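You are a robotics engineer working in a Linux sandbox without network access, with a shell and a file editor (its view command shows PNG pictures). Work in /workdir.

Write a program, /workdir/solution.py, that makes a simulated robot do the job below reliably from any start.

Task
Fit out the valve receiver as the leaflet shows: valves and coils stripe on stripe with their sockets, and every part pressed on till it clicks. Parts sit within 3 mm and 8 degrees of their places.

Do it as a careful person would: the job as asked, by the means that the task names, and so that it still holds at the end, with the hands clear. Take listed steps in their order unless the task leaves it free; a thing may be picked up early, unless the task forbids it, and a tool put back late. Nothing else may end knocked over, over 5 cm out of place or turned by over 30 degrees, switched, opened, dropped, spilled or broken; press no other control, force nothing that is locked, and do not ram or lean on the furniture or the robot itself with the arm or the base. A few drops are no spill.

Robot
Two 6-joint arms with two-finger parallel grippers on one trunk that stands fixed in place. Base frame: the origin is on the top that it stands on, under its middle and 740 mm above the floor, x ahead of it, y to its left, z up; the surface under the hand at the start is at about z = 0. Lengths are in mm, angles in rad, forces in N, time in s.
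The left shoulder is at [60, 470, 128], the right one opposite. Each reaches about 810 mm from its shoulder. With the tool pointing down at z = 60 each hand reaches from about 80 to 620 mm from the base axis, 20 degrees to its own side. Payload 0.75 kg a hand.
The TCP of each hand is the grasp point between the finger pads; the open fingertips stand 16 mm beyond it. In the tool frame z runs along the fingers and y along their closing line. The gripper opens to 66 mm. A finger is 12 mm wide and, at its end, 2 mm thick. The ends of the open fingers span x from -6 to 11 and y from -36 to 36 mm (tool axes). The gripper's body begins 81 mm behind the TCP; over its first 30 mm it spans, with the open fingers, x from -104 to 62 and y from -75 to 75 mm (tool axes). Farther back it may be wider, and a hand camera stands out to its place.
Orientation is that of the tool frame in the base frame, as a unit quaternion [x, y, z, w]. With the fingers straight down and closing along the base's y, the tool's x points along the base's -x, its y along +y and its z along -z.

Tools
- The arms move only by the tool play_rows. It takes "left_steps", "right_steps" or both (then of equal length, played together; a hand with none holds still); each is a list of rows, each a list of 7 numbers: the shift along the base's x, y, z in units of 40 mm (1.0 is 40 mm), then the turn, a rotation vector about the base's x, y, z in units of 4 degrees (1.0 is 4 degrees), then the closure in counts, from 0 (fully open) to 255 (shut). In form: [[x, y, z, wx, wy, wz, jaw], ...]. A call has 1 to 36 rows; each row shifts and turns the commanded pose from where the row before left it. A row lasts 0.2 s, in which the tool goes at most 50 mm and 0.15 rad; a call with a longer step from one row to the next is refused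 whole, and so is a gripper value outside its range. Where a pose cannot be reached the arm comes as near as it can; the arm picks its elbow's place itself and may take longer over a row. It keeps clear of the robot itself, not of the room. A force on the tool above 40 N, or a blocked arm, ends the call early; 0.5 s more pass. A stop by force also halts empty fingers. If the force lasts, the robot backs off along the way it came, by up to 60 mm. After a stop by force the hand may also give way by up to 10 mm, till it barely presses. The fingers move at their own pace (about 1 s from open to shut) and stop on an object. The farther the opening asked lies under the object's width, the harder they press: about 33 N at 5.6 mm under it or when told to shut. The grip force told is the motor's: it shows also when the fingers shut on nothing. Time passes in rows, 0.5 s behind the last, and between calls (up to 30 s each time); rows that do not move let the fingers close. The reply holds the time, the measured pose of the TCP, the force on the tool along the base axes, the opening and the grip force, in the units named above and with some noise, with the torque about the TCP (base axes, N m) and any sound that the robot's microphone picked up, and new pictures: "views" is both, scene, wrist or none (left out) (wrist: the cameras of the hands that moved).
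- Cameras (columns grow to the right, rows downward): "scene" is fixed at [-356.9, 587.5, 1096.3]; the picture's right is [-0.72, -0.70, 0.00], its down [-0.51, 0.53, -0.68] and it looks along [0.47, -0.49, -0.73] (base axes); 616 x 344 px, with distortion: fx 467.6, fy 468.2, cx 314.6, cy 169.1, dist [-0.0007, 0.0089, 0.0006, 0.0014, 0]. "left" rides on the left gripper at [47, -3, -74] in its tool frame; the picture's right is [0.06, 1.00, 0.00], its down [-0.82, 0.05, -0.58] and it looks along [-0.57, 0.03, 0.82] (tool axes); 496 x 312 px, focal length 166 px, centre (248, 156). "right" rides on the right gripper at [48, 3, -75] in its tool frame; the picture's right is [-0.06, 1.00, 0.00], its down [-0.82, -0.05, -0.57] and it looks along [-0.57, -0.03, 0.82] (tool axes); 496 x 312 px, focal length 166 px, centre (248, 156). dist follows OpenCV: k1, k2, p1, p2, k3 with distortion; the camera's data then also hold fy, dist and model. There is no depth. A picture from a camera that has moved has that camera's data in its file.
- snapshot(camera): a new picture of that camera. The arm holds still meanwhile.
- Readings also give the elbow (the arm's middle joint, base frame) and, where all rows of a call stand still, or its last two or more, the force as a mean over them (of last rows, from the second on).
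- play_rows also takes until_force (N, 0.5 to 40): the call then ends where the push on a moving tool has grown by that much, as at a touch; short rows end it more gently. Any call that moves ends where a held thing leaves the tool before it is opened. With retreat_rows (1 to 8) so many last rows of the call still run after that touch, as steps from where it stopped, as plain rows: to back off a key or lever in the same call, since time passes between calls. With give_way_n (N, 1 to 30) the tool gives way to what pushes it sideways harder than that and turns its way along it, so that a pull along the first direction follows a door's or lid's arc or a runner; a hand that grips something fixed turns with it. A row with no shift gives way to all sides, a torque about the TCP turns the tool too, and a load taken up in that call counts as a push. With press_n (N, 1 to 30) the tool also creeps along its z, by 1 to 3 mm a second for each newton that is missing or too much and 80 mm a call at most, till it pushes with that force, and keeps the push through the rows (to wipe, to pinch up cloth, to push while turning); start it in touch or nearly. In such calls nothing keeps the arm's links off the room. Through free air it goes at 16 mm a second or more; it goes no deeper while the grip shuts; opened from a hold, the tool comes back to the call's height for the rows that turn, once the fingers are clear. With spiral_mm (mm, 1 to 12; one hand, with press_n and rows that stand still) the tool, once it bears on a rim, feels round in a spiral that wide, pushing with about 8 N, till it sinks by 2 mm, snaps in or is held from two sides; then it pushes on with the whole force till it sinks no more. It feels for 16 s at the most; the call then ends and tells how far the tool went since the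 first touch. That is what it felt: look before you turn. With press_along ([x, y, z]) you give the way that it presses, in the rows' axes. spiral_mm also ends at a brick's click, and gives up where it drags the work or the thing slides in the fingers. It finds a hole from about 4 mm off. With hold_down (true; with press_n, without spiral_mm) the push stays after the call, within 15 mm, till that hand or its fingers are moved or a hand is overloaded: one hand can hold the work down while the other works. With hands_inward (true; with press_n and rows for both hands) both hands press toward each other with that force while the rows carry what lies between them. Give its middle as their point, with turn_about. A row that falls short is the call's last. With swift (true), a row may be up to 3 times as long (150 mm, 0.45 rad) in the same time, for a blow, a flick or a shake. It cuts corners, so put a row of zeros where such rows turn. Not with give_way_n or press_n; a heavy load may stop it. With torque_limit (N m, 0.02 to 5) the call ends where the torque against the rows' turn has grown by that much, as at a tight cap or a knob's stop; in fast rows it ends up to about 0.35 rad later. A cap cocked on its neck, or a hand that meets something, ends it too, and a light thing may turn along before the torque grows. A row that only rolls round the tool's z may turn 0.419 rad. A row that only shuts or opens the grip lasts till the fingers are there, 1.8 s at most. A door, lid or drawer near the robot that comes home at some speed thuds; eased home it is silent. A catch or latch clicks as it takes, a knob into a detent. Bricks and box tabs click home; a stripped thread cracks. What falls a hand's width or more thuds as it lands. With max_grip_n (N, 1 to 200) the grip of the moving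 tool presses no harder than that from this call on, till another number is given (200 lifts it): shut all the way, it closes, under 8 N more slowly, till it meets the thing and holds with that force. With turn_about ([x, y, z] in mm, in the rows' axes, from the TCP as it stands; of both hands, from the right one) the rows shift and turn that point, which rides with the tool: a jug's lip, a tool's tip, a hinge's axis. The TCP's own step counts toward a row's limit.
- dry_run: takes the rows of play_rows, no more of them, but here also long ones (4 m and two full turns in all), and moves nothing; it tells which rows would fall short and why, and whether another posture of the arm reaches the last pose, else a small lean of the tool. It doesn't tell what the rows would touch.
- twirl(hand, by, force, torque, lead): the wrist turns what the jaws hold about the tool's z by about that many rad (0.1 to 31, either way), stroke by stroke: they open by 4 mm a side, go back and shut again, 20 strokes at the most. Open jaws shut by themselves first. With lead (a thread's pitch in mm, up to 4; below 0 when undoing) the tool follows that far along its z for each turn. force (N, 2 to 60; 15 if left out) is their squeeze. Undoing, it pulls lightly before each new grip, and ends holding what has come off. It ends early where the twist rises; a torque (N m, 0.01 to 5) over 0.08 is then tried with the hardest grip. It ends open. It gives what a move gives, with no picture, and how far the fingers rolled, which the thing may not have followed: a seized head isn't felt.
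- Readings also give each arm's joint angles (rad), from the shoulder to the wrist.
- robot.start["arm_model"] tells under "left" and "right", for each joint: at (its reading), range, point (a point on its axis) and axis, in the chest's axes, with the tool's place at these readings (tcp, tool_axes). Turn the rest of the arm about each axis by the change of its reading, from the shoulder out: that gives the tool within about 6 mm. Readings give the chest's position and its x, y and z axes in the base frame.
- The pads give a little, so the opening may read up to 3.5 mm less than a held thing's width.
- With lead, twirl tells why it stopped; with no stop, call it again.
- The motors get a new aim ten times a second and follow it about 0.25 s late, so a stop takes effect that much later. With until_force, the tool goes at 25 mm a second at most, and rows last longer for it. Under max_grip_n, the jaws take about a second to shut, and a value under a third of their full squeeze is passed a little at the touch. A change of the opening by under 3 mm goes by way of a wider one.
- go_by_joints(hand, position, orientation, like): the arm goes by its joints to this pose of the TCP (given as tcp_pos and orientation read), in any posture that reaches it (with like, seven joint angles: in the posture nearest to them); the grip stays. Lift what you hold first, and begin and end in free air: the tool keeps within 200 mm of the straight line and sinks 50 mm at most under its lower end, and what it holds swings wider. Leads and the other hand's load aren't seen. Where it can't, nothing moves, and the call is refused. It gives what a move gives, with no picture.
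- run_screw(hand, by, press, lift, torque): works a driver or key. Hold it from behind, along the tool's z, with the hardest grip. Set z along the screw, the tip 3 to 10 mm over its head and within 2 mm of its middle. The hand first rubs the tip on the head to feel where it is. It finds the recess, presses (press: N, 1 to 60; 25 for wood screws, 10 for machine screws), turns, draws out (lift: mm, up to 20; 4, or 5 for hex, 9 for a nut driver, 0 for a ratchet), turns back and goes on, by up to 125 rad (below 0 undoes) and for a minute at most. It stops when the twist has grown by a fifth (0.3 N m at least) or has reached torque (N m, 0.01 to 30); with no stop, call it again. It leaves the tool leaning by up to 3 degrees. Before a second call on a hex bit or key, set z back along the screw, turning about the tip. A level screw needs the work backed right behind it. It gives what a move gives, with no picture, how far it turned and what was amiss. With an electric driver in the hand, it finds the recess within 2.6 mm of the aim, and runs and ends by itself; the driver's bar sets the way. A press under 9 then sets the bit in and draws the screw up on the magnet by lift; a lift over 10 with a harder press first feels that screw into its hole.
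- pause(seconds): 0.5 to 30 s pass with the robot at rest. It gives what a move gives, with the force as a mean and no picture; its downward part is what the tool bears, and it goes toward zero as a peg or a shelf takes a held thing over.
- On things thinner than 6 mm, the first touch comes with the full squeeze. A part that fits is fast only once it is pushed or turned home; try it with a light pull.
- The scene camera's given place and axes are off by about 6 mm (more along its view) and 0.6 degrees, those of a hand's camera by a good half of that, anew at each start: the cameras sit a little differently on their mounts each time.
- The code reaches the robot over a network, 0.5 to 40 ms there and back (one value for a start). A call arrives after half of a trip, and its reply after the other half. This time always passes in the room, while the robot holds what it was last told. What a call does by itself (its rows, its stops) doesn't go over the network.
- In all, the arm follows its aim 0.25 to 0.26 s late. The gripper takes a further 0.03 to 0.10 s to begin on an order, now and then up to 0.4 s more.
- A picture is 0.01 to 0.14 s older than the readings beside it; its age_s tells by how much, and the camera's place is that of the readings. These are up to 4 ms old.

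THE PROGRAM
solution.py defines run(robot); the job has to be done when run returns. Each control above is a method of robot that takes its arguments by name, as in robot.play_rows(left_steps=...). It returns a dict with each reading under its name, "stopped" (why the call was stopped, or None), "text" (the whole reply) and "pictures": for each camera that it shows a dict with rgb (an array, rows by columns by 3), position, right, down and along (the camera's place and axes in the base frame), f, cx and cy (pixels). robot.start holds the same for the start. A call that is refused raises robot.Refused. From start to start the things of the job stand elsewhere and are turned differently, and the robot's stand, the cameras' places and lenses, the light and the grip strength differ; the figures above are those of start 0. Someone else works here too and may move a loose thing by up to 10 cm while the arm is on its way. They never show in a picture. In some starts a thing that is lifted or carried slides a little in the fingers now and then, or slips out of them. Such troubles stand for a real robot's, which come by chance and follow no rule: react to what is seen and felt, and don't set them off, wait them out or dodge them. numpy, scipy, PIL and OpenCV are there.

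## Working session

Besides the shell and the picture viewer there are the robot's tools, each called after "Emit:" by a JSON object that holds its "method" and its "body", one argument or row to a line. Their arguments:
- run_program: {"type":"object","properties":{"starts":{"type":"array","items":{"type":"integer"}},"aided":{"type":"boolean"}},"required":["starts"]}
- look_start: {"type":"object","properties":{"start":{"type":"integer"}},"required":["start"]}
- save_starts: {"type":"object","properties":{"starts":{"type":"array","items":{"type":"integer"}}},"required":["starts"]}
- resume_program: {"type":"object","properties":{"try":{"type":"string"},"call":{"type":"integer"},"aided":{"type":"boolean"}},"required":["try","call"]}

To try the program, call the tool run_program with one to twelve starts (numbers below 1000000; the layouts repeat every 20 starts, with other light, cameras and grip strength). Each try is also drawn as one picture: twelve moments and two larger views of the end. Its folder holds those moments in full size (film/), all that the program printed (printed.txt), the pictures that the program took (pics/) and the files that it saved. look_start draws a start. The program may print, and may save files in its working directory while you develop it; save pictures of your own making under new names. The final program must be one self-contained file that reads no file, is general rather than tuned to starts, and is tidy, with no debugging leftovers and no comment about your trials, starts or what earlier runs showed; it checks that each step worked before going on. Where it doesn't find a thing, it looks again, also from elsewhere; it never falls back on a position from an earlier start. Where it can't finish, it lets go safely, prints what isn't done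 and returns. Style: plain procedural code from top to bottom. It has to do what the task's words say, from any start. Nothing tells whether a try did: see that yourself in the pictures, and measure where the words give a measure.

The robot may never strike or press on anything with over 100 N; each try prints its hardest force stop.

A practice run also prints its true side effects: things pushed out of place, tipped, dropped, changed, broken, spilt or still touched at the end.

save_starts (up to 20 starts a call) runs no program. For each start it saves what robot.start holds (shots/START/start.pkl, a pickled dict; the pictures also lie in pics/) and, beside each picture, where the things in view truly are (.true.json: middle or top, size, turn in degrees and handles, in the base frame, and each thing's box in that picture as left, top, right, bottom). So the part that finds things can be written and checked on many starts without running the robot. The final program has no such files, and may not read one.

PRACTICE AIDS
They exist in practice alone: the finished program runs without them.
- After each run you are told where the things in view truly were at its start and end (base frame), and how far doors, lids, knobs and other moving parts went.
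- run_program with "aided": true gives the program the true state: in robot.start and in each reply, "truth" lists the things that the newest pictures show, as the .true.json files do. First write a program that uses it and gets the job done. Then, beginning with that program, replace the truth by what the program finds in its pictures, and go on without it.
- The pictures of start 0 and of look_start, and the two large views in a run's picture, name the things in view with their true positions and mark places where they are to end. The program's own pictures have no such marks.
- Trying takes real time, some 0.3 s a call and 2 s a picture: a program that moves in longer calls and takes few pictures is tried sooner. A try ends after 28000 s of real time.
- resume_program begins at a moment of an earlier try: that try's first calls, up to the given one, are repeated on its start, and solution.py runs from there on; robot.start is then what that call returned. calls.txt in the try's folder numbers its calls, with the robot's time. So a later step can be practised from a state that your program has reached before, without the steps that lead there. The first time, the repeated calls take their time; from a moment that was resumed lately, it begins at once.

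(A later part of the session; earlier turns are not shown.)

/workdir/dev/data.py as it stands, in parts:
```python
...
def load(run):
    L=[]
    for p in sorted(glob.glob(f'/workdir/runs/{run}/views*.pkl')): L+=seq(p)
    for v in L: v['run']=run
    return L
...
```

Emit:
{"method": "run_program", "body": {
  "starts": [909,910,911,912,913,914,915,916,917,918]
}}

```text
start 909: the program ran to its end; ended at 1297 s after 677 calls; force stops 0; side effects: none; picture: runs/050_start909/film.png
truly, at the start (base frame, mm): small valve middle [221.0, 74.0, 24.0], turned 25.0 degrees; small valve middle [523.0, -78.0, 24.0], turned 40.0 degrees; tall valve middle [500.0, -347.0, 30.0], turned -119.0 degrees; black metal valve middle [187.0, -257.0, 42.0], turned -52.0 degrees; red coil middle [308.0, -331.0, 25.0], turned -174.0 degrees; green coil middle [402.0, -263.0, 25.0], turned -27.0 degrees; blue crystal middle [203.0, 30.0, 10.0], turned -14.0 degrees; yellow crystal middle [174.0, -94.0, 5.0], turned -22.0 degrees; screening can middle [613.0, 182.0, 47.0], turned 8.0 degrees; fluted knob middle [110.0, 133.0, 11.0], turned 99.0 degrees; screening can middle [508.0, 7.0, 56.0], turned -62.0 degrees; fluted knob middle [247.0, -37.0, 20.0], turned -14.0 degrees; receiver chassis middle [374.0, -64.0, 65.0], turned -90.0 degrees; blue work board middle [374.0, -64.0, 13.0], turned -90.0 degrees; orange t-shirt middle [278.0, 398.0, 51.0], its own corners (two of the hem, then the upper outer ends) [[279.0, 484.0, 1.0], [250.0, 446.0, 2.0], [187.0, 320.0, 1.0], [208.0, 464.0, 1.0]], the middle of its top edge [241.0, 344.0, 77.0], 11% lying open; receiver leaflet middle [660.0, -69.0, 133.0], turned -90.0 degrees
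truly, at the end (base frame, mm): tall valve middle [372.0, -50.0, 117.0], turned -88.0 degrees; black metal valve middle [366.0, -120.0, 103.0], turned -90.0 degrees; red coil middle [432.0, -12.0, 101.0], turned -90.0 degrees; green coil middle [374.0, 20.0, 101.0], turned -91.0 degrees; blue crystal middle [312.0, -24.0, 81.0], turned 86.0 degrees; yellow crystal middle [312.0, -80.0, 81.0], turned 90.0 degrees; screening can middle [432.0, 52.0, 106.0], turned 39.0 degrees; fluted knob middle [316.0, -164.0, 76.0], turned -7.0 degrees; screening can middle [432.0, -76.0, 106.0], turned -96.0 degrees; fluted knob middle [316.0, 48.0, 76.0], turned -41.0 degrees; orange t-shirt middle [278.0, 398.0, 51.0], its own corners (two of the hem, then the upper outer ends) [[279.0, 484.0, 1.0], [250.0, 446.0, 2.0], [187.0, 320.0, 1.0], [208.0, 464.0, 1.0]], the middle of its top edge [241.0, 344.0, 77.0], 11% lying open; green t-shirt middle [328.0, -518.0, 42.0], its own corners (two of the hem, then the upper outer ends) [[293.0, -398.0, 2.0], [195.0, -551.0, 11.0], [265.0, -576.0, 11.0], [342.0, -465.0, 1.0]], the middle of its top edge [277.0, -623.0, 8.0], 12% lying open; grey caddy middle [319.0, 688.0, 21.0], turned -90.0 degrees; folded blue t-shirt middle [583.0, 387.0, 29.0], turned -89.0 degrees; folded blue t-shirt middle [588.0, 393.0, 10.0], turned -91.0 degrees; receiver chassis middle [374.0, -64.0, 65.0], turned -90.0 degrees
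Every part is pressed home.

start 910: the program ran to its end; ended at 994 s after 565 calls; force stops 0; side effects: none; picture: runs/050_start910/film.png
truly, at the start (base frame, mm): small valve middle [501.0, 128.0, 24.0], turned 100.0 degrees; small valve middle [220.0, 201.0, 23.0], turned 66.0 degrees; tall valve middle [485.0, -351.0, 30.0], turned -18.0 degrees; black metal valve middle [544.0, -333.0, 42.0], turned 88.0 degrees; red coil middle [222.0, -13.0, 24.0], turned 82.0 degrees; green coil middle [313.0, -382.0, 16.0], turned -131.0 degrees; blue crystal middle [404.0, -355.0, 14.0], turned 127.0 degrees; yellow crystal middle [231.0, 28.0, 14.0], turned 95.0 degrees; screening can middle [519.0, 3.0, 56.0], turned 155.0 degrees; fluted knob middle [351.0, 252.0, 11.0], turned -159.0 degrees; screening can middle [437.0, 155.0, 56.0], turned -172.0 degrees; fluted knob middle [222.0, -78.0, 20.0], turned -68.0 degrees; receiver chassis middle [374.0, -64.0, 65.0], turned -90.0 degrees; blue work board middle [374.0, -64.0, 13.0], turned -90.0 degrees; green t-shirt middle [328.0, -518.0, 42.0], its own corners (two of the hem, then the upper outer ends) [[292.0, -397.0, 2.0], [195.0, -551.0, 11.0], [265.0, -576.0, 11.0], [342.0, -465.0, 1.0]], the middle of its top edge [277.0, -623.0, 8.0], 12% lying open; receiver leaflet middle [659.0, -64.0, 133.0], turned -90.0 degrees
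truly, at the end (base frame, mm): tall valve middle [372.0, -50.0, 117.0], turned -90.0 degrees; black metal valve middle [366.0, -120.0, 103.0], turned -90.0 degrees; red coil middle [432.0, -12.0, 101.0], turned -90.0 degrees; green coil middle [374.0, 20.0, 101.0], turned -90.0 degrees; blue crystal middle [312.0, -24.0, 81.0], turned 89.0 degrees; yellow crystal middle [312.0, -80.0, 81.0], turned 92.0 degrees; screening can middle [432.0, -76.0, 106.0], turned 157.0 degrees; fluted knob middle [316.0, -164.0, 76.0], turned 67.0 degrees; screening can middle [432.0, 52.0, 106.0], turned -157.0 degrees; fluted knob middle [316.0, 48.0, 76.0], turned -70.0 degrees; orange t-shirt middle [278.0, 398.0, 51.0], its own corners (two of the hem, then the upper outer ends) [[279.0, 484.0, 1.0], [250.0, 446.0, 2.0], [187.0, 320.0, 1.0], [208.0, 464.0, 1.0]], the middle of its top edge [241.0, 344.0, 77.0], 11% lying open; green t-shirt middle [328.0, -518.0, 42.0], its own corners (two of the hem, then the upper outer ends) [[292.0, -397.0, 2.0], [195.0, -551.0, 11.0], [265.0, -576.0, 11.0], [342.0, -465.0, 1.0]], the middle of its top edge [277.0, -623.0, 8.0], 12% lying open; grey caddy middle [319.0, 688.0, 21.0], turned -90.0 degrees; folded blue t-shirt middle [583.0, 387.0, 29.0], turned -89.0 degrees; folded blue t-shirt middle [588.0, 393.0, 10.0], turned -91.0 degrees; receiver chassis middle [374.0, -64.0, 65.0], turned -90.0 degrees
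Every part is pressed home.

start 911: the program ran to its end; ended at 1064 s after 605 calls; force stops 0; side effects: none; picture: runs/050_start911/film.png
truly, at the start (base frame, mm): small valve middle [223.0, 81.0, 24.0], turned 30.0 degrees; small valve middle [305.0, 214.0, 24.0], turned -53.0 degrees; tall valve middle [216.0, -192.0, 29.0], turned -6.0 degrees; black metal valve middle [550.0, -326.0, 42.0], turned 118.0 degrees; red coil middle [207.0, 8.0, 23.0], turned -54.0 degrees; green coil middle [532.0, -391.0, 40.0], turned 164.0 degrees; blue crystal middle [185.0, -307.0, 5.0], turned -2.0 degrees; yellow crystal middle [188.0, -91.0, 5.0], turned 111.0 degrees; screening can middle [520.0, 14.0, 56.0], turned 127.0 degrees; fluted knob middle [223.0, 197.0, 20.0], turned -171.0 degrees; screening can middle [512.0, 121.0, 56.0], turned -126.0 degrees; fluted knob middle [107.0, 12.0, 11.0], turned -152.0 degrees; receiver chassis middle [374.0, -64.0, 65.0], turned -90.0 degrees; blue work board middle [374.0, -64.0, 13.0], turned -90.0 degrees; green t-shirt middle [328.0, -518.0, 42.0], its own corners (two of the hem, then the upper outer ends) [[292.0, -397.0, 2.0], [195.0, -551.0, 11.0], [265.0, -576.0, 11.0], [342.0, -465.0, 1.0]], the middle of its top edge [277.0, -623.0, 8.0], 12% lying open; receiver leaflet middle [659.0, -64.0, 133.0], turned -90.0 degrees
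truly, at the end (base frame, mm): tall valve middle [371.0, -50.0, 117.0], turned -89.0 degrees; black metal valve middle [366.0, -120.0, 103.0], turned -88.0 degrees; red coil middle [431.0, -12.0, 101.0], turned -89.0 degrees; green coil middle [373.0, 20.0, 101.0], turned -89.0 degrees; blue crystal middle [311.0, -24.0, 81.0], turned 90.0 degrees; yellow crystal middle [312.0, -80.0, 81.0], turned 89.0 degrees; screening can middle [432.0, -76.0, 106.0], turned 142.0 degrees; fluted knob middle [315.0, 48.0, 76.0], turned -158.0 degrees; screening can middle [431.0, 52.0, 106.0], turned -111.0 degrees; fluted knob middle [316.0, -164.0, 76.0], turned 70.0 degrees; orange t-shirt middle [278.0, 398.0, 51.0], its own corners (two of the hem, then the upper outer ends) [[279.0, 484.0, 1.0], [250.0, 446.0, 2.0], [187.0, 320.0, 1.0], [208.0, 464.0, 1.0]], the middle of its top edge [241.0, 344.0, 77.0], 11% lying open; green t-shirt middle [328.0, -518.0, 42.0], its own corners (two of the hem, then the upper outer ends) [[292.0, -397.0, 2.0], [195.0, -551.0, 11.0], [265.0, -576.0, 11.0], [342.0, -465.0, 1.0]], the middle of its top edge [277.0, -623.0, 8.0], 12% lying open; grey caddy middle [319.0, 688.0, 21.0], turned -90.0 degrees; folded blue t-shirt middle [583.0, 387.0, 29.0], turned -89.0 degrees; folded blue t-shirt middle [588.0, 393.0, 10.0], turned -91.0 degrees; receiver chassis middle [374.0, -64.0, 65.0], turned -90.0 degrees
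Every part is pressed home.

start 912: the program ran to its end; ended at 1217 s after 627 calls; force stops 0; side effects: none; picture: runs/050_start912/film.png
truly, at the start (base frame, mm): small valve middle [146.0, 45.0, 15.0], turned -10.0 degrees; small valve middle [549.0, -85.0, 15.0], turned 2.0 degrees; tall valve middle [445.0, -369.0, 22.0], turned 75.0 degrees; black metal valve middle [550.0, -325.0, 42.0], turned 2.0 degrees; red coil middle [245.0, -71.0, 25.0], turned 34.0 degrees; green coil middle [177.0, -59.0, 40.0], turned 121.0 degrees; blue crystal middle [192.0, -304.0, 5.0], turned -10.0 degrees; yellow crystal middle [378.0, -388.0, 5.0], turned -178.0 degrees; screening can middle [557.0, 189.0, 47.0], turned -99.0 degrees; fluted knob middle [241.0, 219.0, 20.0], turned 30.0 degrees; screening can middle [488.0, 152.0, 56.0], turned 35.0 degrees; fluted knob middle [315.0, 122.0, 20.0], turned 150.0 degrees; receiver chassis middle [374.0, -64.0, 65.0], turned -90.0 degrees; blue work board middle [374.0, -64.0, 13.0], turned -90.0 degrees; green t-shirt middle [329.0, -518.0, 42.0], its own corners (two of the hem, then the upper outer ends) [[293.0, -397.0, 2.0], [195.0, -551.0, 11.0], [266.0, -576.0, 11.0], [343.0, -464.0, 1.0]], the middle of its top edge [277.0, -623.0, 8.0], 12% lying open; receiver leaflet middle [659.0, -64.0, 133.0], turned -90.0 degrees
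truly, at the end (base frame, mm): tall valve middle [372.0, -50.0, 117.0], turned -88.0 degrees; black metal valve middle [366.0, -120.0, 103.0], turned -88.0 degrees; red coil middle [432.0, -12.0, 101.0], turned -89.0 degrees; green coil middle [374.0, 20.0, 101.0], turned -91.0 degrees; blue crystal middle [312.0, -24.0, 81.0], turned -90.0 degrees; yellow crystal middle [312.0, -80.0, 81.0], turned -90.0 degrees; screening can middle [432.0, -76.0, 106.0], turned -162.0 degrees; fluted knob middle [316.0, 48.0, 76.0], turned 29.0 degrees; screening can middle [432.0, 52.0, 106.0], turned 22.0 degrees; fluted knob middle [316.0, -164.0, 76.0], turned -120.0 degrees; orange t-shirt middle [278.0, 398.0, 51.0], its own corners (two of the hem, then the upper outer ends) [[279.0, 484.0, 1.0], [250.0, 446.0, 2.0], [187.0, 320.0, 1.0], [207.0, 464.0, 1.0]], the middle of its top edge [241.0, 344.0, 77.0], 11% lying open; green t-shirt middle [329.0, -518.0, 42.0], its own corners (two of the hem, then the upper outer ends) [[293.0, -397.0, 2.0], [195.0, -550.0, 11.0], [266.0, -576.0, 11.0], [343.0, -464.0, 1.0]], the middle of its top edge [277.0, -623.0, 8.0], 12% lying open; folded blue t-shirt middle [582.0, 387.0, 29.0], turned -89.0 degrees; folded blue t-shirt middle [588.0, 394.0, 10.0], turned -91.0 degrees; receiver chassis middle [374.0, -64.0, 65.0], turned -90.0 degrees
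Every part is pressed home.

start 913: the program ran to its end; ended at 939 s after 544 calls; force stops 0; side effects: none; picture: runs/050_start913/film.png
truly, at the start (base frame, mm): small valve middle [490.0, 112.0, 24.0], turned 180.0 degrees; small valve middle [499.0, -119.0, 24.0], turned 179.0 degrees; tall valve middle [310.0, -340.0, 30.0], turned 68.0 degrees; black metal valve middle [495.0, -384.0, 42.0], turned -139.0 degrees; red coil middle [236.0, -257.0, 27.0], turned -101.0 degrees; green coil middle [504.0, -16.0, 25.0], turned -1.0 degrees; blue crystal middle [264.0, -186.0, 14.0], turned -60.0 degrees; yellow crystal middle [533.0, -247.0, 14.0], turned -22.0 degrees; screening can middle [431.0, 197.0, 56.0], turned 36.0 degrees; fluted knob middle [198.0, 229.0, 11.0], turned 46.0 degrees; screening can middle [295.0, 141.0, 56.0], turned -104.0 degrees; fluted knob middle [151.0, -90.0, 11.0], turned 106.0 degrees; receiver chassis middle [374.0, -64.0, 65.0], turned -90.0 degrees; blue work board middle [374.0, -64.0, 13.0], turned -90.0 degrees; green t-shirt middle [328.0, -518.0, 42.0], its own corners (two of the hem, then the upper outer ends) [[292.0, -397.0, 2.0], [195.0, -551.0, 11.0], [265.0, -576.0, 11.0], [342.0, -465.0, 1.0]], the middle of its top edge [277.0, -623.0, 8.0], 12% lying open; orange t-shirt middle [278.0, 398.0, 51.0], its own corners (two of the hem, then the upper outer ends) [[279.0, 484.0, 1.0], [250.0, 446.0, 2.0], [187.0, 320.0, 1.0], [208.0, 464.0, 1.0]], the middle of its top edge [241.0, 344.0, 77.0], 11% lying open
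truly, at the end (base frame, mm): tall valve middle [372.0, -50.0, 117.0], turned -89.0 degrees; black metal valve middle [366.0, -120.0, 103.0], turned -89.0 degrees; red coil middle [432.0, -12.0, 101.0], turned -89.0 degrees; green coil middle [374.0, 20.0, 101.0], turned -89.0 degrees; blue crystal middle [312.0, -24.0, 81.0], turned 90.0 degrees; yellow crystal middle [312.0, -80.0, 81.0], turned 94.0 degrees; screening can middle [432.0, 52.0, 106.0], turned -12.0 degrees; fluted knob middle [316.0, -164.0, 76.0], turned 15.0 degrees; screening can middle [432.0, -76.0, 106.0], turned -135.0 degrees; fluted knob middle [316.0, 48.0, 76.0], turned 136.0 degrees; orange t-shirt middle [278.0, 398.0, 51.0], its own corners (two of the hem, then the upper outer ends) [[279.0, 484.0, 1.0], [250.0, 446.0, 2.0], [187.0, 320.0, 1.0], [208.0, 464.0, 1.0]], the middle of its top edge [241.0, 344.0, 77.0], 11% lying open; green t-shirt middle [328.0, -518.0, 42.0], its own corners (two of the hem, then the upper outer ends) [[292.0, -397.0, 2.0], [195.0, -551.0, 11.0], [265.0, -576.0, 11.0], [342.0, -465.0, 1.0]], the middle of its top edge [277.0, -623.0, 8.0], 12% lying open; grey caddy middle [319.0, 688.0, 21.0], turned -90.0 degrees; folded blue t-shirt middle [583.0, 387.0, 29.0], turned -89.0 degrees; folded blue t-shirt middle [588.0, 393.0, 10.0], turned -91.0 degrees; receiver chassis middle [374.0, -64.0, 65.0], turned -90.0 degrees
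Every part is pressed home.

start 914: the program ran to its end; ended at 1033 s after 594 calls; force stops 0; side effects: none; picture: runs/050_start914/film.png
truly, at the start (base frame, mm): small valve middle [141.0, 119.0, 15.0], turned -3.0 degrees; small valve middle [272.0, 179.0, 24.0], turned -149.0 degrees; tall valve middle [281.0, -282.0, 31.0], turned 95.0 degrees; black metal valve middle [207.0, -219.0, 22.0], turned -89.0 degrees; red coil middle [374.0, -334.0, 51.0], turned 150.0 degrees; green coil middle [227.0, -87.0, 24.0], turned 62.0 degrees; blue crystal middle [448.0, -388.0, 5.0], turned 103.0 degrees; yellow crystal middle [528.0, -294.0, 14.0], turned 127.0 degrees; screening can middle [522.0, 198.0, 56.0], turned -18.0 degrees; fluted knob middle [519.0, -38.0, 20.0], turned 180.0 degrees; screening can middle [449.0, 145.0, 56.0], turned -137.0 degrees; fluted knob middle [116.0, -18.0, 11.0], turned -63.0 degrees; receiver chassis middle [374.0, -64.0, 65.0], turned -90.0 degrees; green t-shirt middle [328.0, -518.0, 42.0], its own corners (two of the hem, then the upper outer ends) [[292.0, -397.0, 2.0], [195.0, -551.0, 11.0], [265.0, -576.0, 11.0], [342.0, -465.0, 1.0]], the middle of its top edge [277.0, -623.0, 8.0], 12% lying open; blue work board middle [374.0, -64.0, 13.0], turned -90.0 degrees; receiver leaflet middle [666.0, -62.0, 133.0], turned -90.0 degrees
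truly, at the end (base frame, mm): tall valve middle [372.0, -50.0, 117.0], turned -89.0 degrees; black metal valve middle [366.0, -120.0, 103.0], turned -88.0 degrees; red coil middle [432.0, -12.0, 101.0], turned -88.0 degrees; green coil middle [374.0, 20.0, 101.0], turned -88.0 degrees; blue crystal middle [312.0, -24.0, 81.0], turned -90.0 degrees; yellow crystal middle [312.0, -80.0, 81.0], turned 90.0 degrees; screening can middle [432.0, -76.0, 106.0], turned -35.0 degrees; fluted knob middle [316.0, 48.0, 76.0], turned -177.0 degrees; screening can middle [432.0, 52.0, 106.0], turned -115.0 degrees; fluted knob middle [316.0, -164.0, 76.0], turned 177.0 degrees; orange t-shirt middle [278.0, 398.0, 51.0], its own corners (two of the hem, then the upper outer ends) [[279.0, 484.0, 1.0], [250.0, 446.0, 2.0], [187.0, 320.0, 1.0], [208.0, 464.0, 1.0]], the middle of its top edge [241.0, 344.0, 77.0], 11% lying open; green t-shirt middle [329.0, -518.0, 42.0], its own corners (two of the hem, then the upper outer ends) [[292.0, -397.0, 2.0], [195.0, -551.0, 11.0], [265.0, -576.0, 11.0], [342.0, -465.0, 1.0]], the middle of its top edge [277.0, -623.0, 8.0], 12% lying open; grey caddy middle [319.0, 688.0, 21.0], turned -90.0 degrees; folded blue t-shirt middle [583.0, 387.0, 29.0], turned -89.0 degrees; folded blue t-shirt middle [588.0, 393.0, 10.0], turned -91.0 degrees; receiver chassis middle [374.0, -64.0, 65.0], turned -90.0 degrees
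Every part is pressed home.

start 915: the program ran to its end; ended at 1086 s after 593 calls; force stops 0; side effects: none; picture: runs/050_start915/film.png
truly, at the start (base frame, mm): small valve middle [467.0, 169.0, 24.0], turned 53.0 degrees; small valve middle [154.0, 129.0, 15.0], turned 91.0 degrees; tall valve middle [526.0, -374.0, 21.0], turned 128.0 degrees; black metal valve middle [509.0, -164.0, 24.0], turned -82.0 degrees; red coil middle [203.0, -10.0, 40.0], turned -50.0 degrees; green coil middle [320.0, -327.0, 24.0], turned 1.0 degrees; blue crystal middle [425.0, -293.0, 14.0], turned -117.0 degrees; yellow crystal middle [408.0, -326.0, 14.0], turned 79.0 degrees; screening can middle [301.0, 131.0, 56.0], turned 13.0 degrees; fluted knob middle [196.0, 229.0, 11.0], turned -4.0 degrees; screening can middle [503.0, 21.0, 56.0], turned 11.0 degrees; fluted knob middle [225.0, -182.0, 20.0], turned -106.0 degrees; receiver chassis middle [374.0, -64.0, 65.0], turned -90.0 degrees; blue work board middle [374.0, -64.0, 13.0], turned -90.0 degrees; orange t-shirt middle [278.0, 398.0, 51.0], its own corners (two of the hem, then the upper outer ends) [[279.0, 484.0, 1.0], [250.0, 446.0, 2.0], [187.0, 320.0, 1.0], [208.0, 464.0, 1.0]], the middle of its top edge [241.0, 344.0, 77.0], 11% lying open; receiver leaflet middle [659.0, -64.0, 133.0], turned -90.0 degrees
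truly, at the end (base frame, mm): tall valve middle [372.0, -50.0, 117.0], turned -89.0 degrees; black metal valve middle [366.0, -120.0, 103.0], turned -89.0 degrees; red coil middle [432.0, -12.0, 101.0], turned -90.0 degrees; green coil middle [374.0, 20.0, 101.0], turned -89.0 degrees; blue crystal middle [312.0, -24.0, 81.0], turned 89.0 degrees; yellow crystal middle [312.0, -80.0, 81.0], turned 90.0 degrees; screening can middle [432.0, 52.0, 106.0], turned 66.0 degrees; fluted knob middle [316.0, 48.0, 76.0], turned 132.0 degrees; screening can middle [432.0, -76.0, 106.0], turned 99.0 degrees; fluted knob middle [316.0, -164.0, 76.0], turned -166.0 degrees; orange t-shirt middle [278.0, 398.0, 51.0], its own corners (two of the hem, then the upper outer ends) [[279.0, 484.0, 1.0], [250.0, 446.0, 2.0], [187.0, 320.0, 1.0], [208.0, 464.0, 1.0]], the middle of its top edge [241.0, 344.0, 77.0], 11% lying open; green t-shirt middle [328.0, -518.0, 42.0], its own corners (two of the hem, then the upper outer ends) [[292.0, -397.0, 2.0], [195.0, -551.0, 11.0], [265.0, -576.0, 11.0], [342.0, -465.0, 1.0]], the middle of its top edge [277.0, -623.0, 8.0], 12% lying open; grey caddy middle [319.0, 688.0, 21.0], turned -90.0 degrees; folded blue t-shirt middle [583.0, 387.0, 29.0], turned -89.0 degrees; folded blue t-shirt middle [588.0, 393.0, 10.0], turned -91.0 degrees; receiver chassis middle [374.0, -64.0, 65.0], turned -90.0 degrees
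Every part is pressed home.

start 916: the program ran to its end; ended at 1240 s after 707 calls; force stops 0; side effects: none; picture: runs/050_start916/film.png
truly, at the start (base frame, mm): small valve middle [217.0, 14.0, 24.0], turned -165.0 degrees; small valve middle [451.0, 136.0, 24.0], turned -41.0 degrees; tall valve middle [447.0, -344.0, 30.0], turned -51.0 degrees; black metal valve middle [531.0, -292.0, 23.0], turned 66.0 degrees; red coil middle [438.0, -230.0, 29.0], turned -76.0 degrees; green coil middle [547.0, -368.0, 40.0], turned 63.0 degrees; blue crystal middle [180.0, -302.0, 5.0], turned -78.0 degrees; yellow crystal middle [194.0, -84.0, 5.0], turned 123.0 degrees; screening can middle [243.0, 259.0, 47.0], turned -93.0 degrees; fluted knob middle [247.0, 68.0, 20.0], turned -172.0 degrees; screening can middle [238.0, 144.0, 56.0], turned -112.0 degrees; fluted knob middle [176.0, 0.0, 11.0], turned -67.0 degrees; orange t-shirt middle [278.0, 398.0, 51.0], its own corners (two of the hem, then the upper outer ends) [[279.0, 484.0, 1.0], [250.0, 446.0, 2.0], [187.0, 320.0, 1.0], [208.0, 464.0, 1.0]], the middle of its top edge [241.0, 344.0, 77.0], 11% lying open; green t-shirt middle [328.0, -518.0, 42.0], its own corners (two of the hem, then the upper outer ends) [[292.0, -397.0, 2.0], [195.0, -551.0, 11.0], [265.0, -576.0, 11.0], [342.0, -465.0, 1.0]], the middle of its top edge [277.0, -623.0, 8.0], 12% lying open; folded blue t-shirt middle [583.0, 387.0, 29.0], turned -89.0 degrees; folded blue t-shirt middle [588.0, 393.0, 10.0], turned -91.0 degrees
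truly, at the end (base frame, mm): tall valve middle [372.0, -50.0, 117.0], turned -90.0 degrees; black metal valve middle [366.0, -120.0, 103.0], turned -89.0 degrees; red coil middle [432.0, -12.0, 101.0], turned -90.0 degrees; green coil middle [374.0, 20.0, 101.0], turned -88.0 degrees; blue crystal middle [312.0, -24.0, 81.0], turned -90.0 degrees; yellow crystal middle [312.0, -80.0, 81.0], turned -88.0 degrees; screening can middle [432.0, -76.0, 106.0], turned -180.0 degrees; fluted knob middle [316.0, 48.0, 76.0], turned 141.0 degrees; screening can middle [432.0, 52.0, 106.0], turned -126.0 degrees; fluted knob middle [316.0, -164.0, 76.0], turned 159.0 degrees; orange t-shirt middle [278.0, 398.0, 51.0], its own corners (two of the hem, then the upper outer ends) [[279.0, 484.0, 1.0], [250.0, 446.0, 2.0], [187.0, 320.0, 1.0], [208.0, 464.0, 1.0]], the middle of its top edge [241.0, 344.0, 77.0], 11% lying open; green t-shirt middle [328.0, -518.0, 42.0], its own corners (two of the hem, then the upper outer ends) [[292.0, -397.0, 2.0], [195.0, -551.0, 11.0], [265.0, -576.0, 11.0], [342.0, -465.0, 1.0]], the middle of its top edge [277.0, -623.0, 8.0], 12% lying open; grey caddy middle [319.0, 688.0, 21.0], turned -90.0 degrees; folded blue t-shirt middle [583.0, 387.0, 29.0], turned -89.0 degrees; folded blue t-shirt middle [588.0, 393.0, 10.0], turned -91.0 degrees; receiver chassis middle [374.0, -64.0, 65.0], turned -90.0 degrees
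Every part is pressed home.

start 917: the program ran to its end; ended at 1411 s after 776 calls; force stops 0; side effects: none; picture: runs/050_start917/film.png
truly, at the start (base frame, mm): small valve middle [200.0, 285.0, 15.0], turned 109.0 degrees; small valve middle [451.0, 122.0, 24.0], turned 69.0 degrees; tall valve middle [304.0, -329.0, 30.0], turned -95.0 degrees; black metal valve middle [525.0, -161.0, 25.0], turned 85.0 degrees; red coil middle [229.0, -137.0, 25.0], turned 6.0 degrees; green coil middle [557.0, -364.0, 40.0], turned 149.0 degrees; blue crystal middle [215.0, -79.0, 14.0], turned 92.0 degrees; yellow crystal middle [193.0, -363.0, 5.0], turned -67.0 degrees; screening can middle [336.0, 272.0, 20.0], turned 0.0 degrees; fluted knob middle [514.0, 2.0, 20.0], turned -166.0 degrees; screening can middle [163.0, 3.0, 20.0], turned 78.0 degrees; fluted knob middle [504.0, 136.0, 20.0], turned 121.0 degrees; receiver chassis middle [374.0, -64.0, 65.0], turned -90.0 degrees; blue work board middle [374.0, -64.0, 13.0], turned -90.0 degrees; orange t-shirt middle [278.0, 398.0, 51.0], its own corners (two of the hem, then the upper outer ends) [[279.0, 484.0, 1.0], [250.0, 446.0, 2.0], [188.0, 321.0, 2.0], [208.0, 464.0, 1.0]], the middle of its top edge [241.0, 344.0, 77.0], 11% lying open; receiver leaflet middle [659.0, -64.0, 133.0], turned -90.0 degrees
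truly, at the end (base frame, mm): tall valve middle [372.0, -50.0, 117.0], turned -90.0 degrees; black metal valve middle [366.0, -120.0, 103.0], turned -88.0 degrees; red coil middle [432.0, -12.0, 101.0], turned -89.0 degrees; green coil middle [374.0, 20.0, 101.0], turned -91.0 degrees; blue crystal middle [312.0, -24.0, 81.0], turned 90.0 degrees; yellow crystal middle [312.0, -80.0, 81.0], turned 90.0 degrees; screening can middle [432.0, 52.0, 106.0], turned 173.0 degrees; fluted knob middle [316.0, -164.0, 76.0], turned 119.0 degrees; screening can middle [432.0, -76.0, 106.0], turned -83.0 degrees; fluted knob middle [316.0, 48.0, 76.0], turned 137.0 degrees; orange t-shirt middle [278.0, 398.0, 50.0], its own corners (two of the hem, then the upper outer ends) [[279.0, 484.0, 1.0], [250.0, 446.0, 2.0], [187.0, 320.0, 2.0], [208.0, 464.0, 1.0]], the middle of its top edge [241.0, 344.0, 76.0], 11% lying open; green t-shirt middle [328.0, -518.0, 42.0], its own corners (two of the hem, then the upper outer ends) [[292.0, -397.0, 2.0], [195.0, -551.0, 11.0], [265.0, -576.0, 11.0], [342.0, -465.0, 1.0]], the middle of its top edge [277.0, -623.0, 8.0], 12% lying open; grey caddy middle [319.0, 688.0, 21.0], turned -90.0 degrees; folded blue t-shirt middle [583.0, 387.0, 29.0], turned -89.0 degrees; folded blue t-shirt middle [588.0, 393.0, 10.0], turned -91.0 degrees; receiver chassis middle [374.0, -64.0, 65.0], turned -90.0 degrees
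Every part is pressed home.

start 918: the program ran to its end; ended at 1073 s after 594 calls; force stops 0; side effects: none; picture: runs/050_start918/film.png
truly, at the start (base frame, mm): small valve middle [231.0, -46.0, 24.0], turned -132.0 degrees; small valve middle [290.0, 247.0, 41.0], turned -40.0 degrees; tall valve middle [518.0, -258.0, 29.0], turned -150.0 degrees; black metal valve middle [315.0, -291.0, 24.0], turned 83.0 degrees; red coil middle [248.0, 43.0, 25.0], turned -178.0 degrees; green coil middle [517.0, -442.0, 16.0], turned -54.0 degrees; blue crystal middle [515.0, -13.0, 14.0], turned -49.0 degrees; yellow crystal middle [222.0, -292.0, 14.0], turned 35.0 degrees; screening can middle [401.0, 151.0, 56.0], turned 170.0 degrees; fluted knob middle [197.0, 103.0, 11.0], turned -108.0 degrees; screening can middle [500.0, 158.0, 56.0], turned -89.0 degrees; fluted knob middle [216.0, -103.0, 20.0], turned -152.0 degrees; receiver chassis middle [374.0, -64.0, 65.0], turned -90.0 degrees; blue work board middle [374.0, -64.0, 13.0], turned -90.0 degrees; green t-shirt middle [328.0, -518.0, 42.0], its own corners (two of the hem, then the upper outer ends) [[292.0, -397.0, 2.0], [195.0, -551.0, 11.0], [265.0, -576.0, 11.0], [342.0, -465.0, 1.0]], the middle of its top edge [277.0, -623.0, 8.0], 12% lying open; receiver leaflet middle [659.0, -64.0, 133.0], turned -90.0 degrees
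truly, at the end (base frame, mm): tall valve middle [372.0, -50.0, 117.0], turned -88.0 degrees; black metal valve middle [366.0, -120.0, 103.0], turned -88.0 degrees; red coil middle [432.0, -12.0, 101.0], turned -90.0 degrees; green coil middle [374.0, 20.0, 101.0], turned -90.0 degrees; blue crystal middle [312.0, -24.0, 81.0], turned 90.0 degrees; yellow crystal middle [312.0, -80.0, 81.0], turned 91.0 degrees; screening can middle [432.0, 52.0, 106.0], turned -172.0 degrees; fluted knob middle [316.0, -164.0, 76.0], turned -121.0 degrees; screening can middle [432.0, -76.0, 106.0], turned -86.0 degrees; fluted knob middle [316.0, 48.0, 76.0], turned -151.0 degrees; orange t-shirt middle [278.0, 398.0, 51.0], its own corners (two of the hem, then the upper outer ends) [[279.0, 484.0, 1.0], [250.0, 446.0, 2.0], [187.0, 320.0, 1.0], [208.0, 464.0, 1.0]], the middle of its top edge [241.0, 344.0, 77.0], 11% lying open; green t-shirt middle [328.0, -519.0, 41.0], its own corners (two of the hem, then the upper outer ends) [[292.0, -397.0, 2.0], [195.0, -551.0, 11.0], [265.0, -576.0, 10.0], [342.0, -465.0, 1.0]], the middle of its top edge [277.0, -623.0, 8.0], 12% lying open; folded blue t-shirt middle [583.0, 387.0, 29.0], turned -89.0 degrees; grey caddy middle [319.0, 688.0, 21.0], turned -90.0 degrees; folded blue t-shirt middle [588.0, 393.0, 10.0], turned -91.0 degrees; receiver chassis middle [374.0, -64.0, 65.0], turned -90.0 degrees
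Every part is pressed home.
```

```bash
cd /workdir; cmp solution.py bak/solution_049.py && echo same; cmp solution.py runs/050_start918/solution.py && echo same_as_run; cat dev/crops.py; grep -nE "open\(|pickle|np\.load|imread|imwrite|truth|^import|^from" solution.py; grep -niE "#.*(trial|earlier run|start [0-9]|debug|todo)" solution.py; grep -n "print(" solution.py
```

```text
same
same_as_run
# crops.py RUN x y z [maxdist] [a b]: crops of a non-debug run's pictures round a point
import sys,glob,json,cv2,numpy as np
run=glob.glob(f'/workdir/runs/{sys.argv[1]}*')[0];p=np.array(list(map(float,sys.argv[2:5])));far=float(sys.argv[5]) if len(sys.argv)>5 else 260
a,b=(int(sys.argv[6]),int(sys.argv[7])) if len(sys.argv)>7 else (0,9999)
out=[]
for f in sorted(glob.glob(run+'/pics/*.json'),key=lambda f:int(f.split('/')[-1].split('_')[0])):
    n=int(f.split('/')[-1].split('_')[0])
    if 'scene' in f or not a<=n<=b: continue
    c=json.load(open(f));d=p-c['position'];z=d@c['along']
    if z<20 or np.linalg.norm(d)>far: continue
    u,v=d@c['right']/z*166+248,d@c['down']/z*166+156
    if not(20<u<476 and 20<v<250): continue
    h=int(np.clip(166*55/z,30,90));im=cv2.getRectSubPix(cv2.imread(f[:-5]+'.png'),(2*h,2*h),(u,v));im=cv2.resize(im,(150,150),interpolation=cv2.INTER_CUBIC)
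    cv2.putText(im,f'{n}{f.split("_")[-1][0]} {np.linalg.norm(d):.0f}',(2,12),0,.42,(0,255,255),1);out.append(im)
print(len(out));out=out[::len(out)//60+1]
out+=[0*out[0]]*(-len(out)%10)
cv2.imwrite('/workdir/v/a.png',np.vstack([np.hstack(out[i:i+10]) for i in range(0,len(out),10)]))
2:from types import SimpleNamespace as Record
4:import cv2
5:import numpy as np
2456:        print("Stopped early:", trouble)
2462:    print("Not fitted: " + ", ".join(undone) if undone else "Every part is pressed home.")
```

```bash
cd /workdir/dev; cat > small_sheet.py <<'E'
import sys,glob,json,cv2,numpy as np
y=float(sys.argv[1]);p=np.array([432,y,88.])
rows=[]
for run in sorted(glob.glob('/workdir/runs/050_start*')):
    fs=sorted([f for f in glob.glob(run+'/pics/*.json') if 'scene' not in f and 'true' not in f],key=lambda f:int(f.split('/')[-1].split('_')[0]))
    last=int(fs[-1].split('/')[-1].split('_')[0]);c_=[]
    for f in fs:
        n=int(f.split('/')[-1].split('_')[0])
        if not .2*last<n<.85*last: continue
        c=json.load(open(f));d=p-c['position'];z=d@c['along']
        if z<20 or np.linalg.norm(d)>230: continue
        u,v=d@c['right']/z*166+248,d@c['down']/z*166+156
        if not(25<u<470 and 20<v<230): continue
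        h=int(np.clip(166*45/z,25,80));im=cv2.getRectSubPix(cv2.imread(f[:-5]+'.png'),(2*h,2*h),(u,v));im=cv2.resize(im,(140,140),interpolation=cv2.INTER_CUBIC)
        if np.mean(im[35:105,35:105].max(2)<45)>.4: continue
        cv2.putText(im,f'{run[-3:]} {n}',(2,12),0,.42,(0,255,255),1);c_.append(im)
    if len(c_)>11: c_=[c_[int(i)] for i in np.linspace(0,len(c_)-1,11)]
    c_+=[np.zeros((140,140,3),np.uint8)]*(11-len(c_));rows.append(np.hstack(c_))
cv2.imwrite(sys.argv[2],np.vstack(rows))
E
python3 small_sheet.py 52 /workdir/v/s1.png; python3 small_sheet.py -76 /workdir/v/s2.png; ls -la /workdir/v/s1.png /workdir/v/s2.png; sed -n 2425,2462p ../solution.py
```

```text
-rw-r--r-- 1 agent agent 2241075 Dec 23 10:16 /workdir/v/s1.png
-rw-r--r-- 1 agent agent 2526345 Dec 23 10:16 /workdir/v/s2.png
        else:
            setbacks += 1
            if not push_out(part, plan, NEVER):
                part.lost, part.failures = True, []


def fit_out():
    """Takes the leaflet's steps in order. One that comes undone is next again, and one that fails is tried once more
    after the others. No can goes over an empty socket."""
    failures = [0] * len(STEPS)
    for _ in range(3 * len(STEPS)):
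        undone = [step for step in range(len(STEPS)) if not is_done(step)]
        due = [step for step in undone if failures[step] < 2
               and all(STEPS[earlier][1] != STEPS[step][1] for earlier in undone if earlier < step)]
        if not due:
            return
        step = min(due, key=failures.__getitem__)
        clear_ahead(step)
        fit_step(step)
        failures[step] += not is_done(step)
        press_again()


def run(given_robot):
    global robot
    robot = given_robot
    take_reply(robot.start)
    try:
        if get_to_know_the_place():
            fit_out()
    except (robot.Refused, ValueError) as trouble:
        print("Stopped early:", trouble)
    for hand in world.hands.values():
        if hand.held:
            lay_aside(hand)
        park(hand, terrain())
    undone = [name for step, (name, _, _) in enumerate(STEPS) if not is_done(step)]
    print("Not fitted: " + ", ".join(undone) if undone else "Every part is pressed home.")
```

View /workdir/v/s1.png

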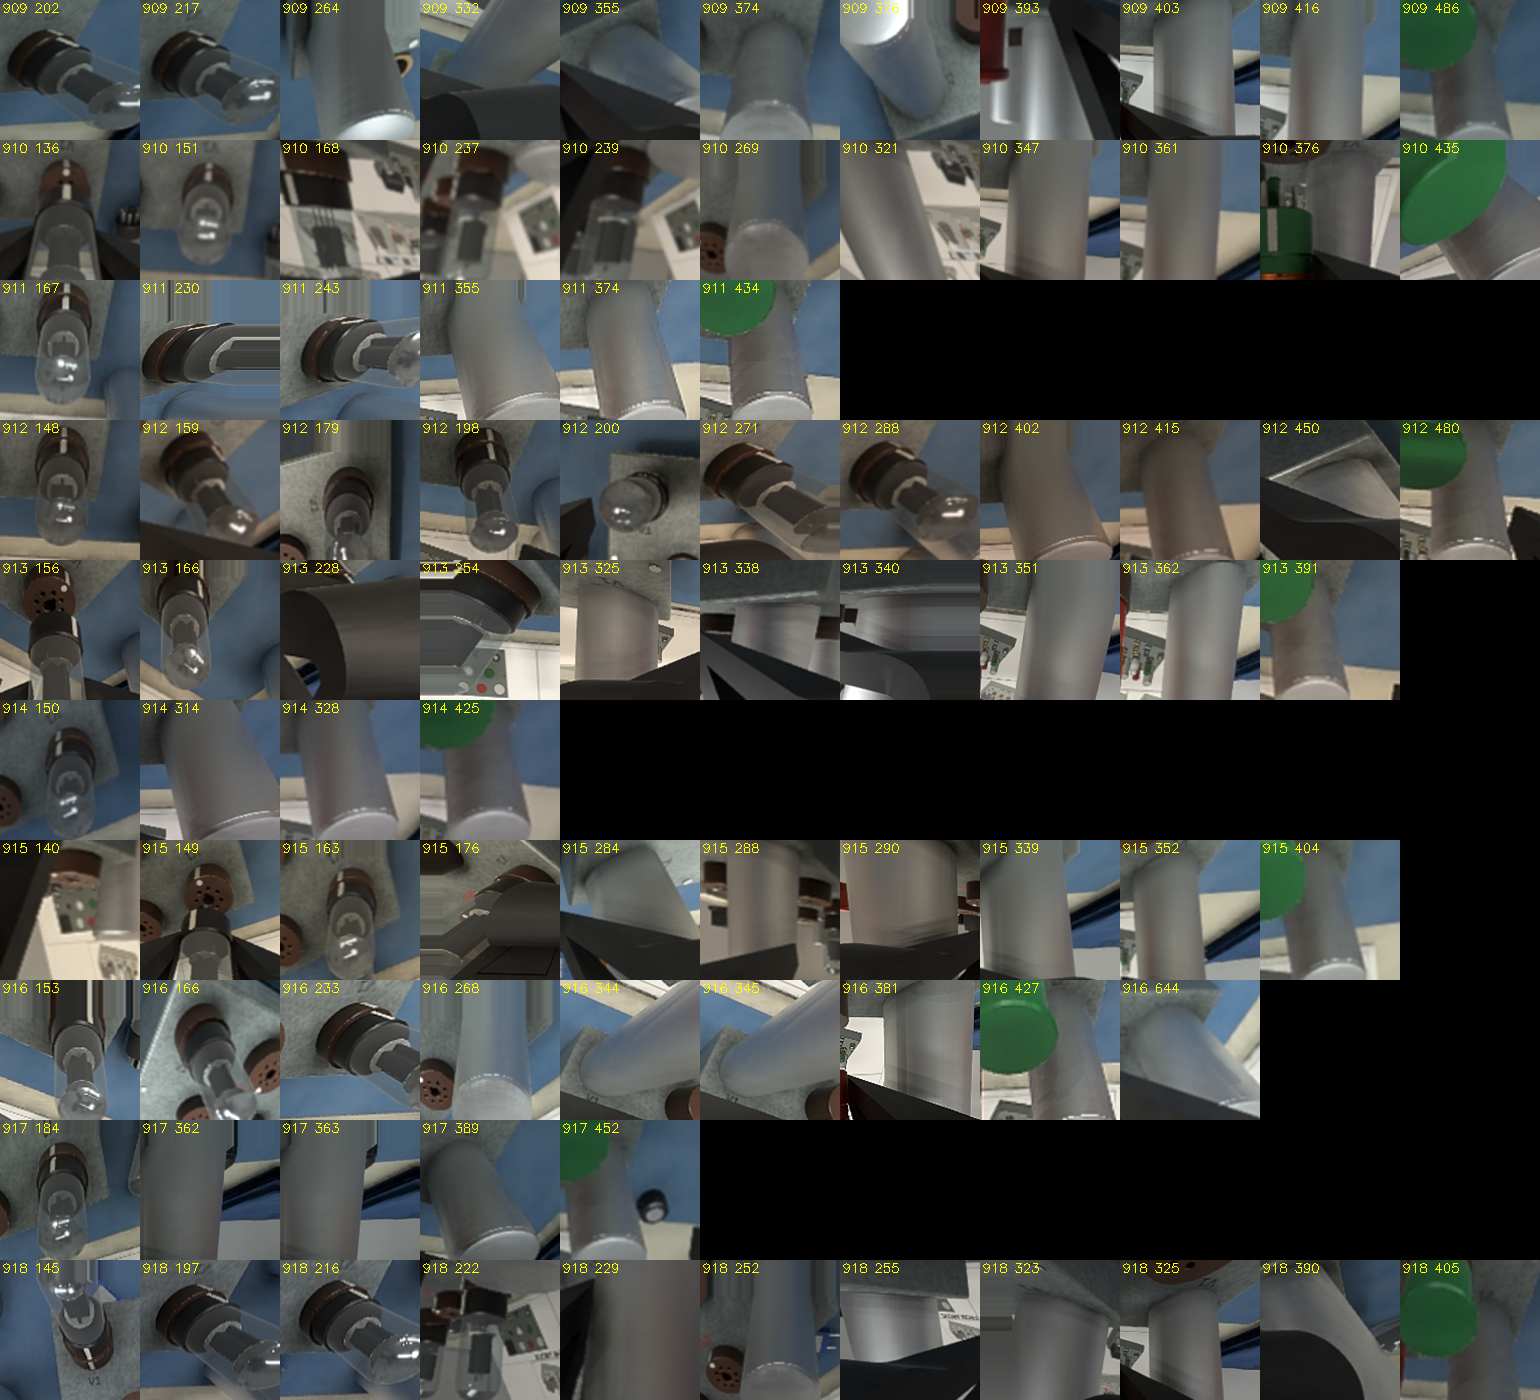

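View /workdir/v/s2.png

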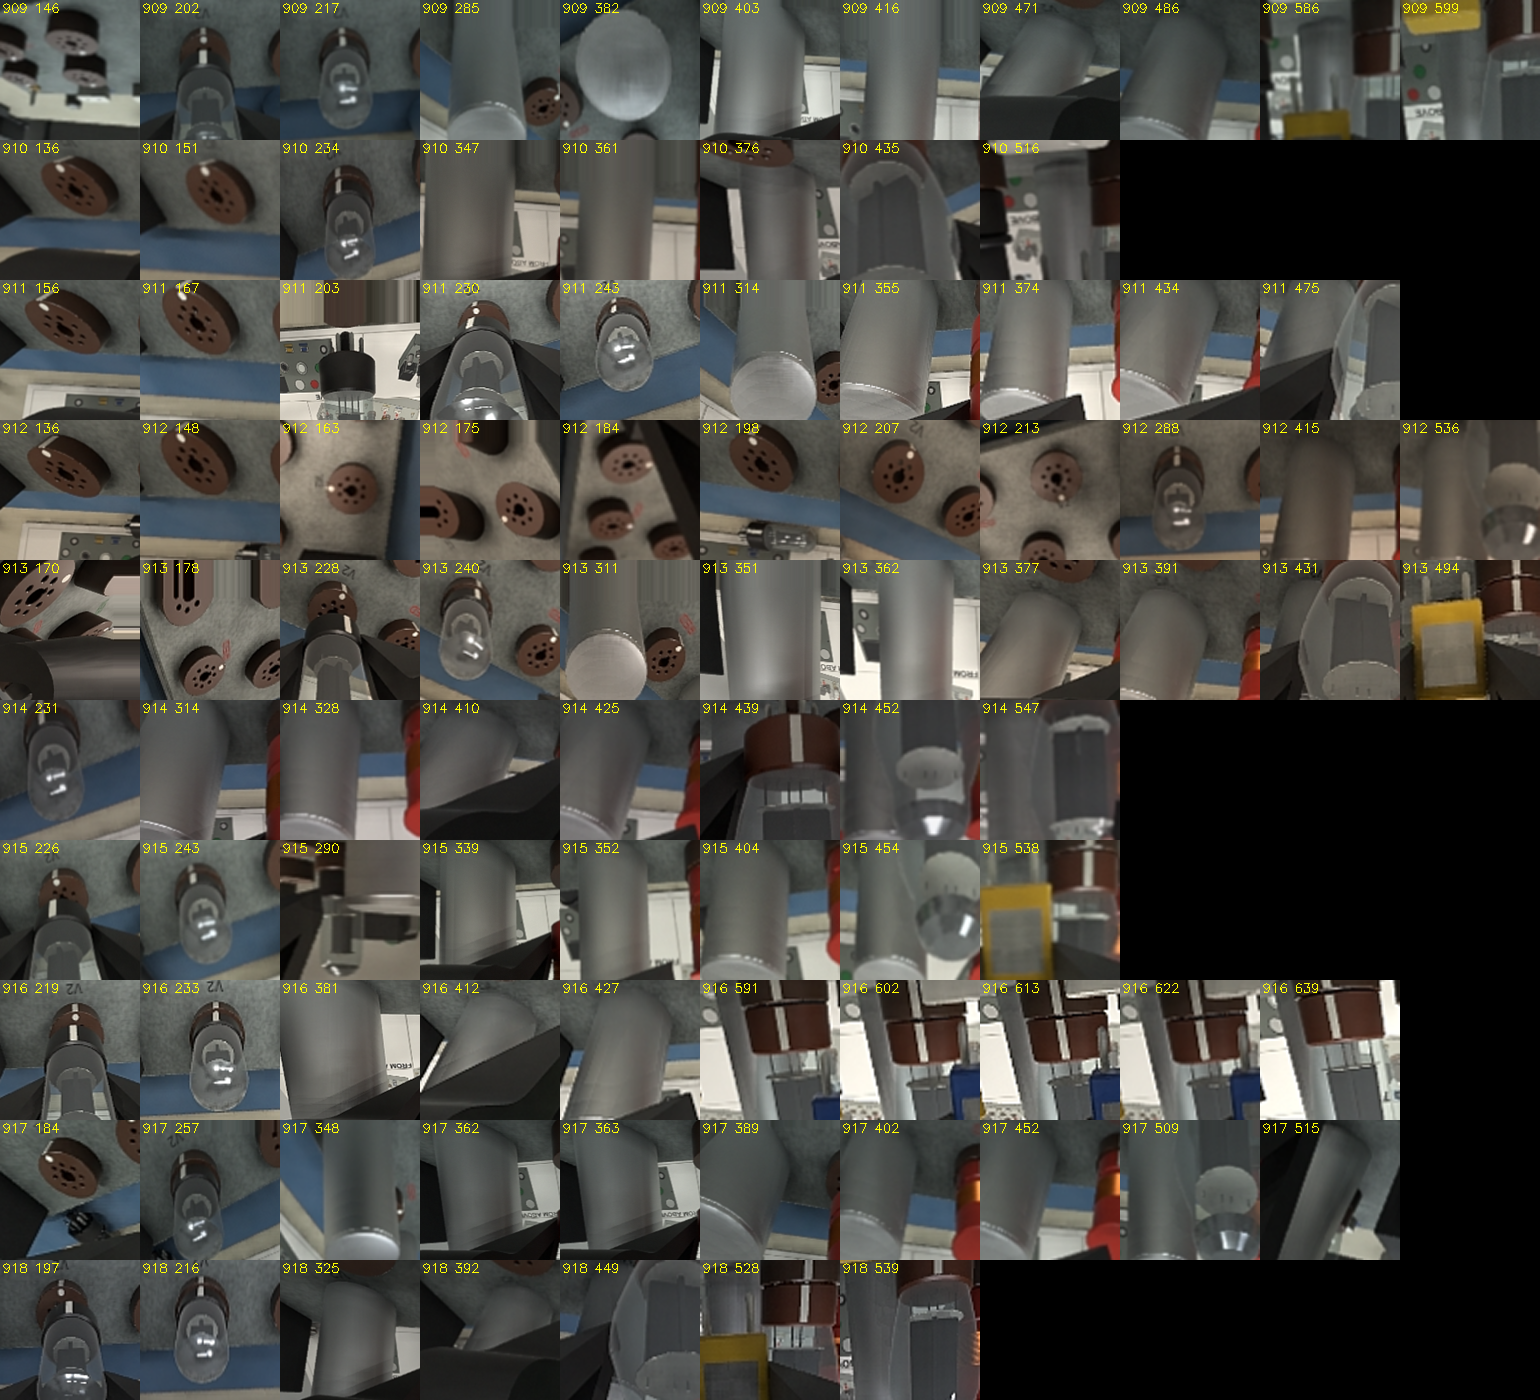

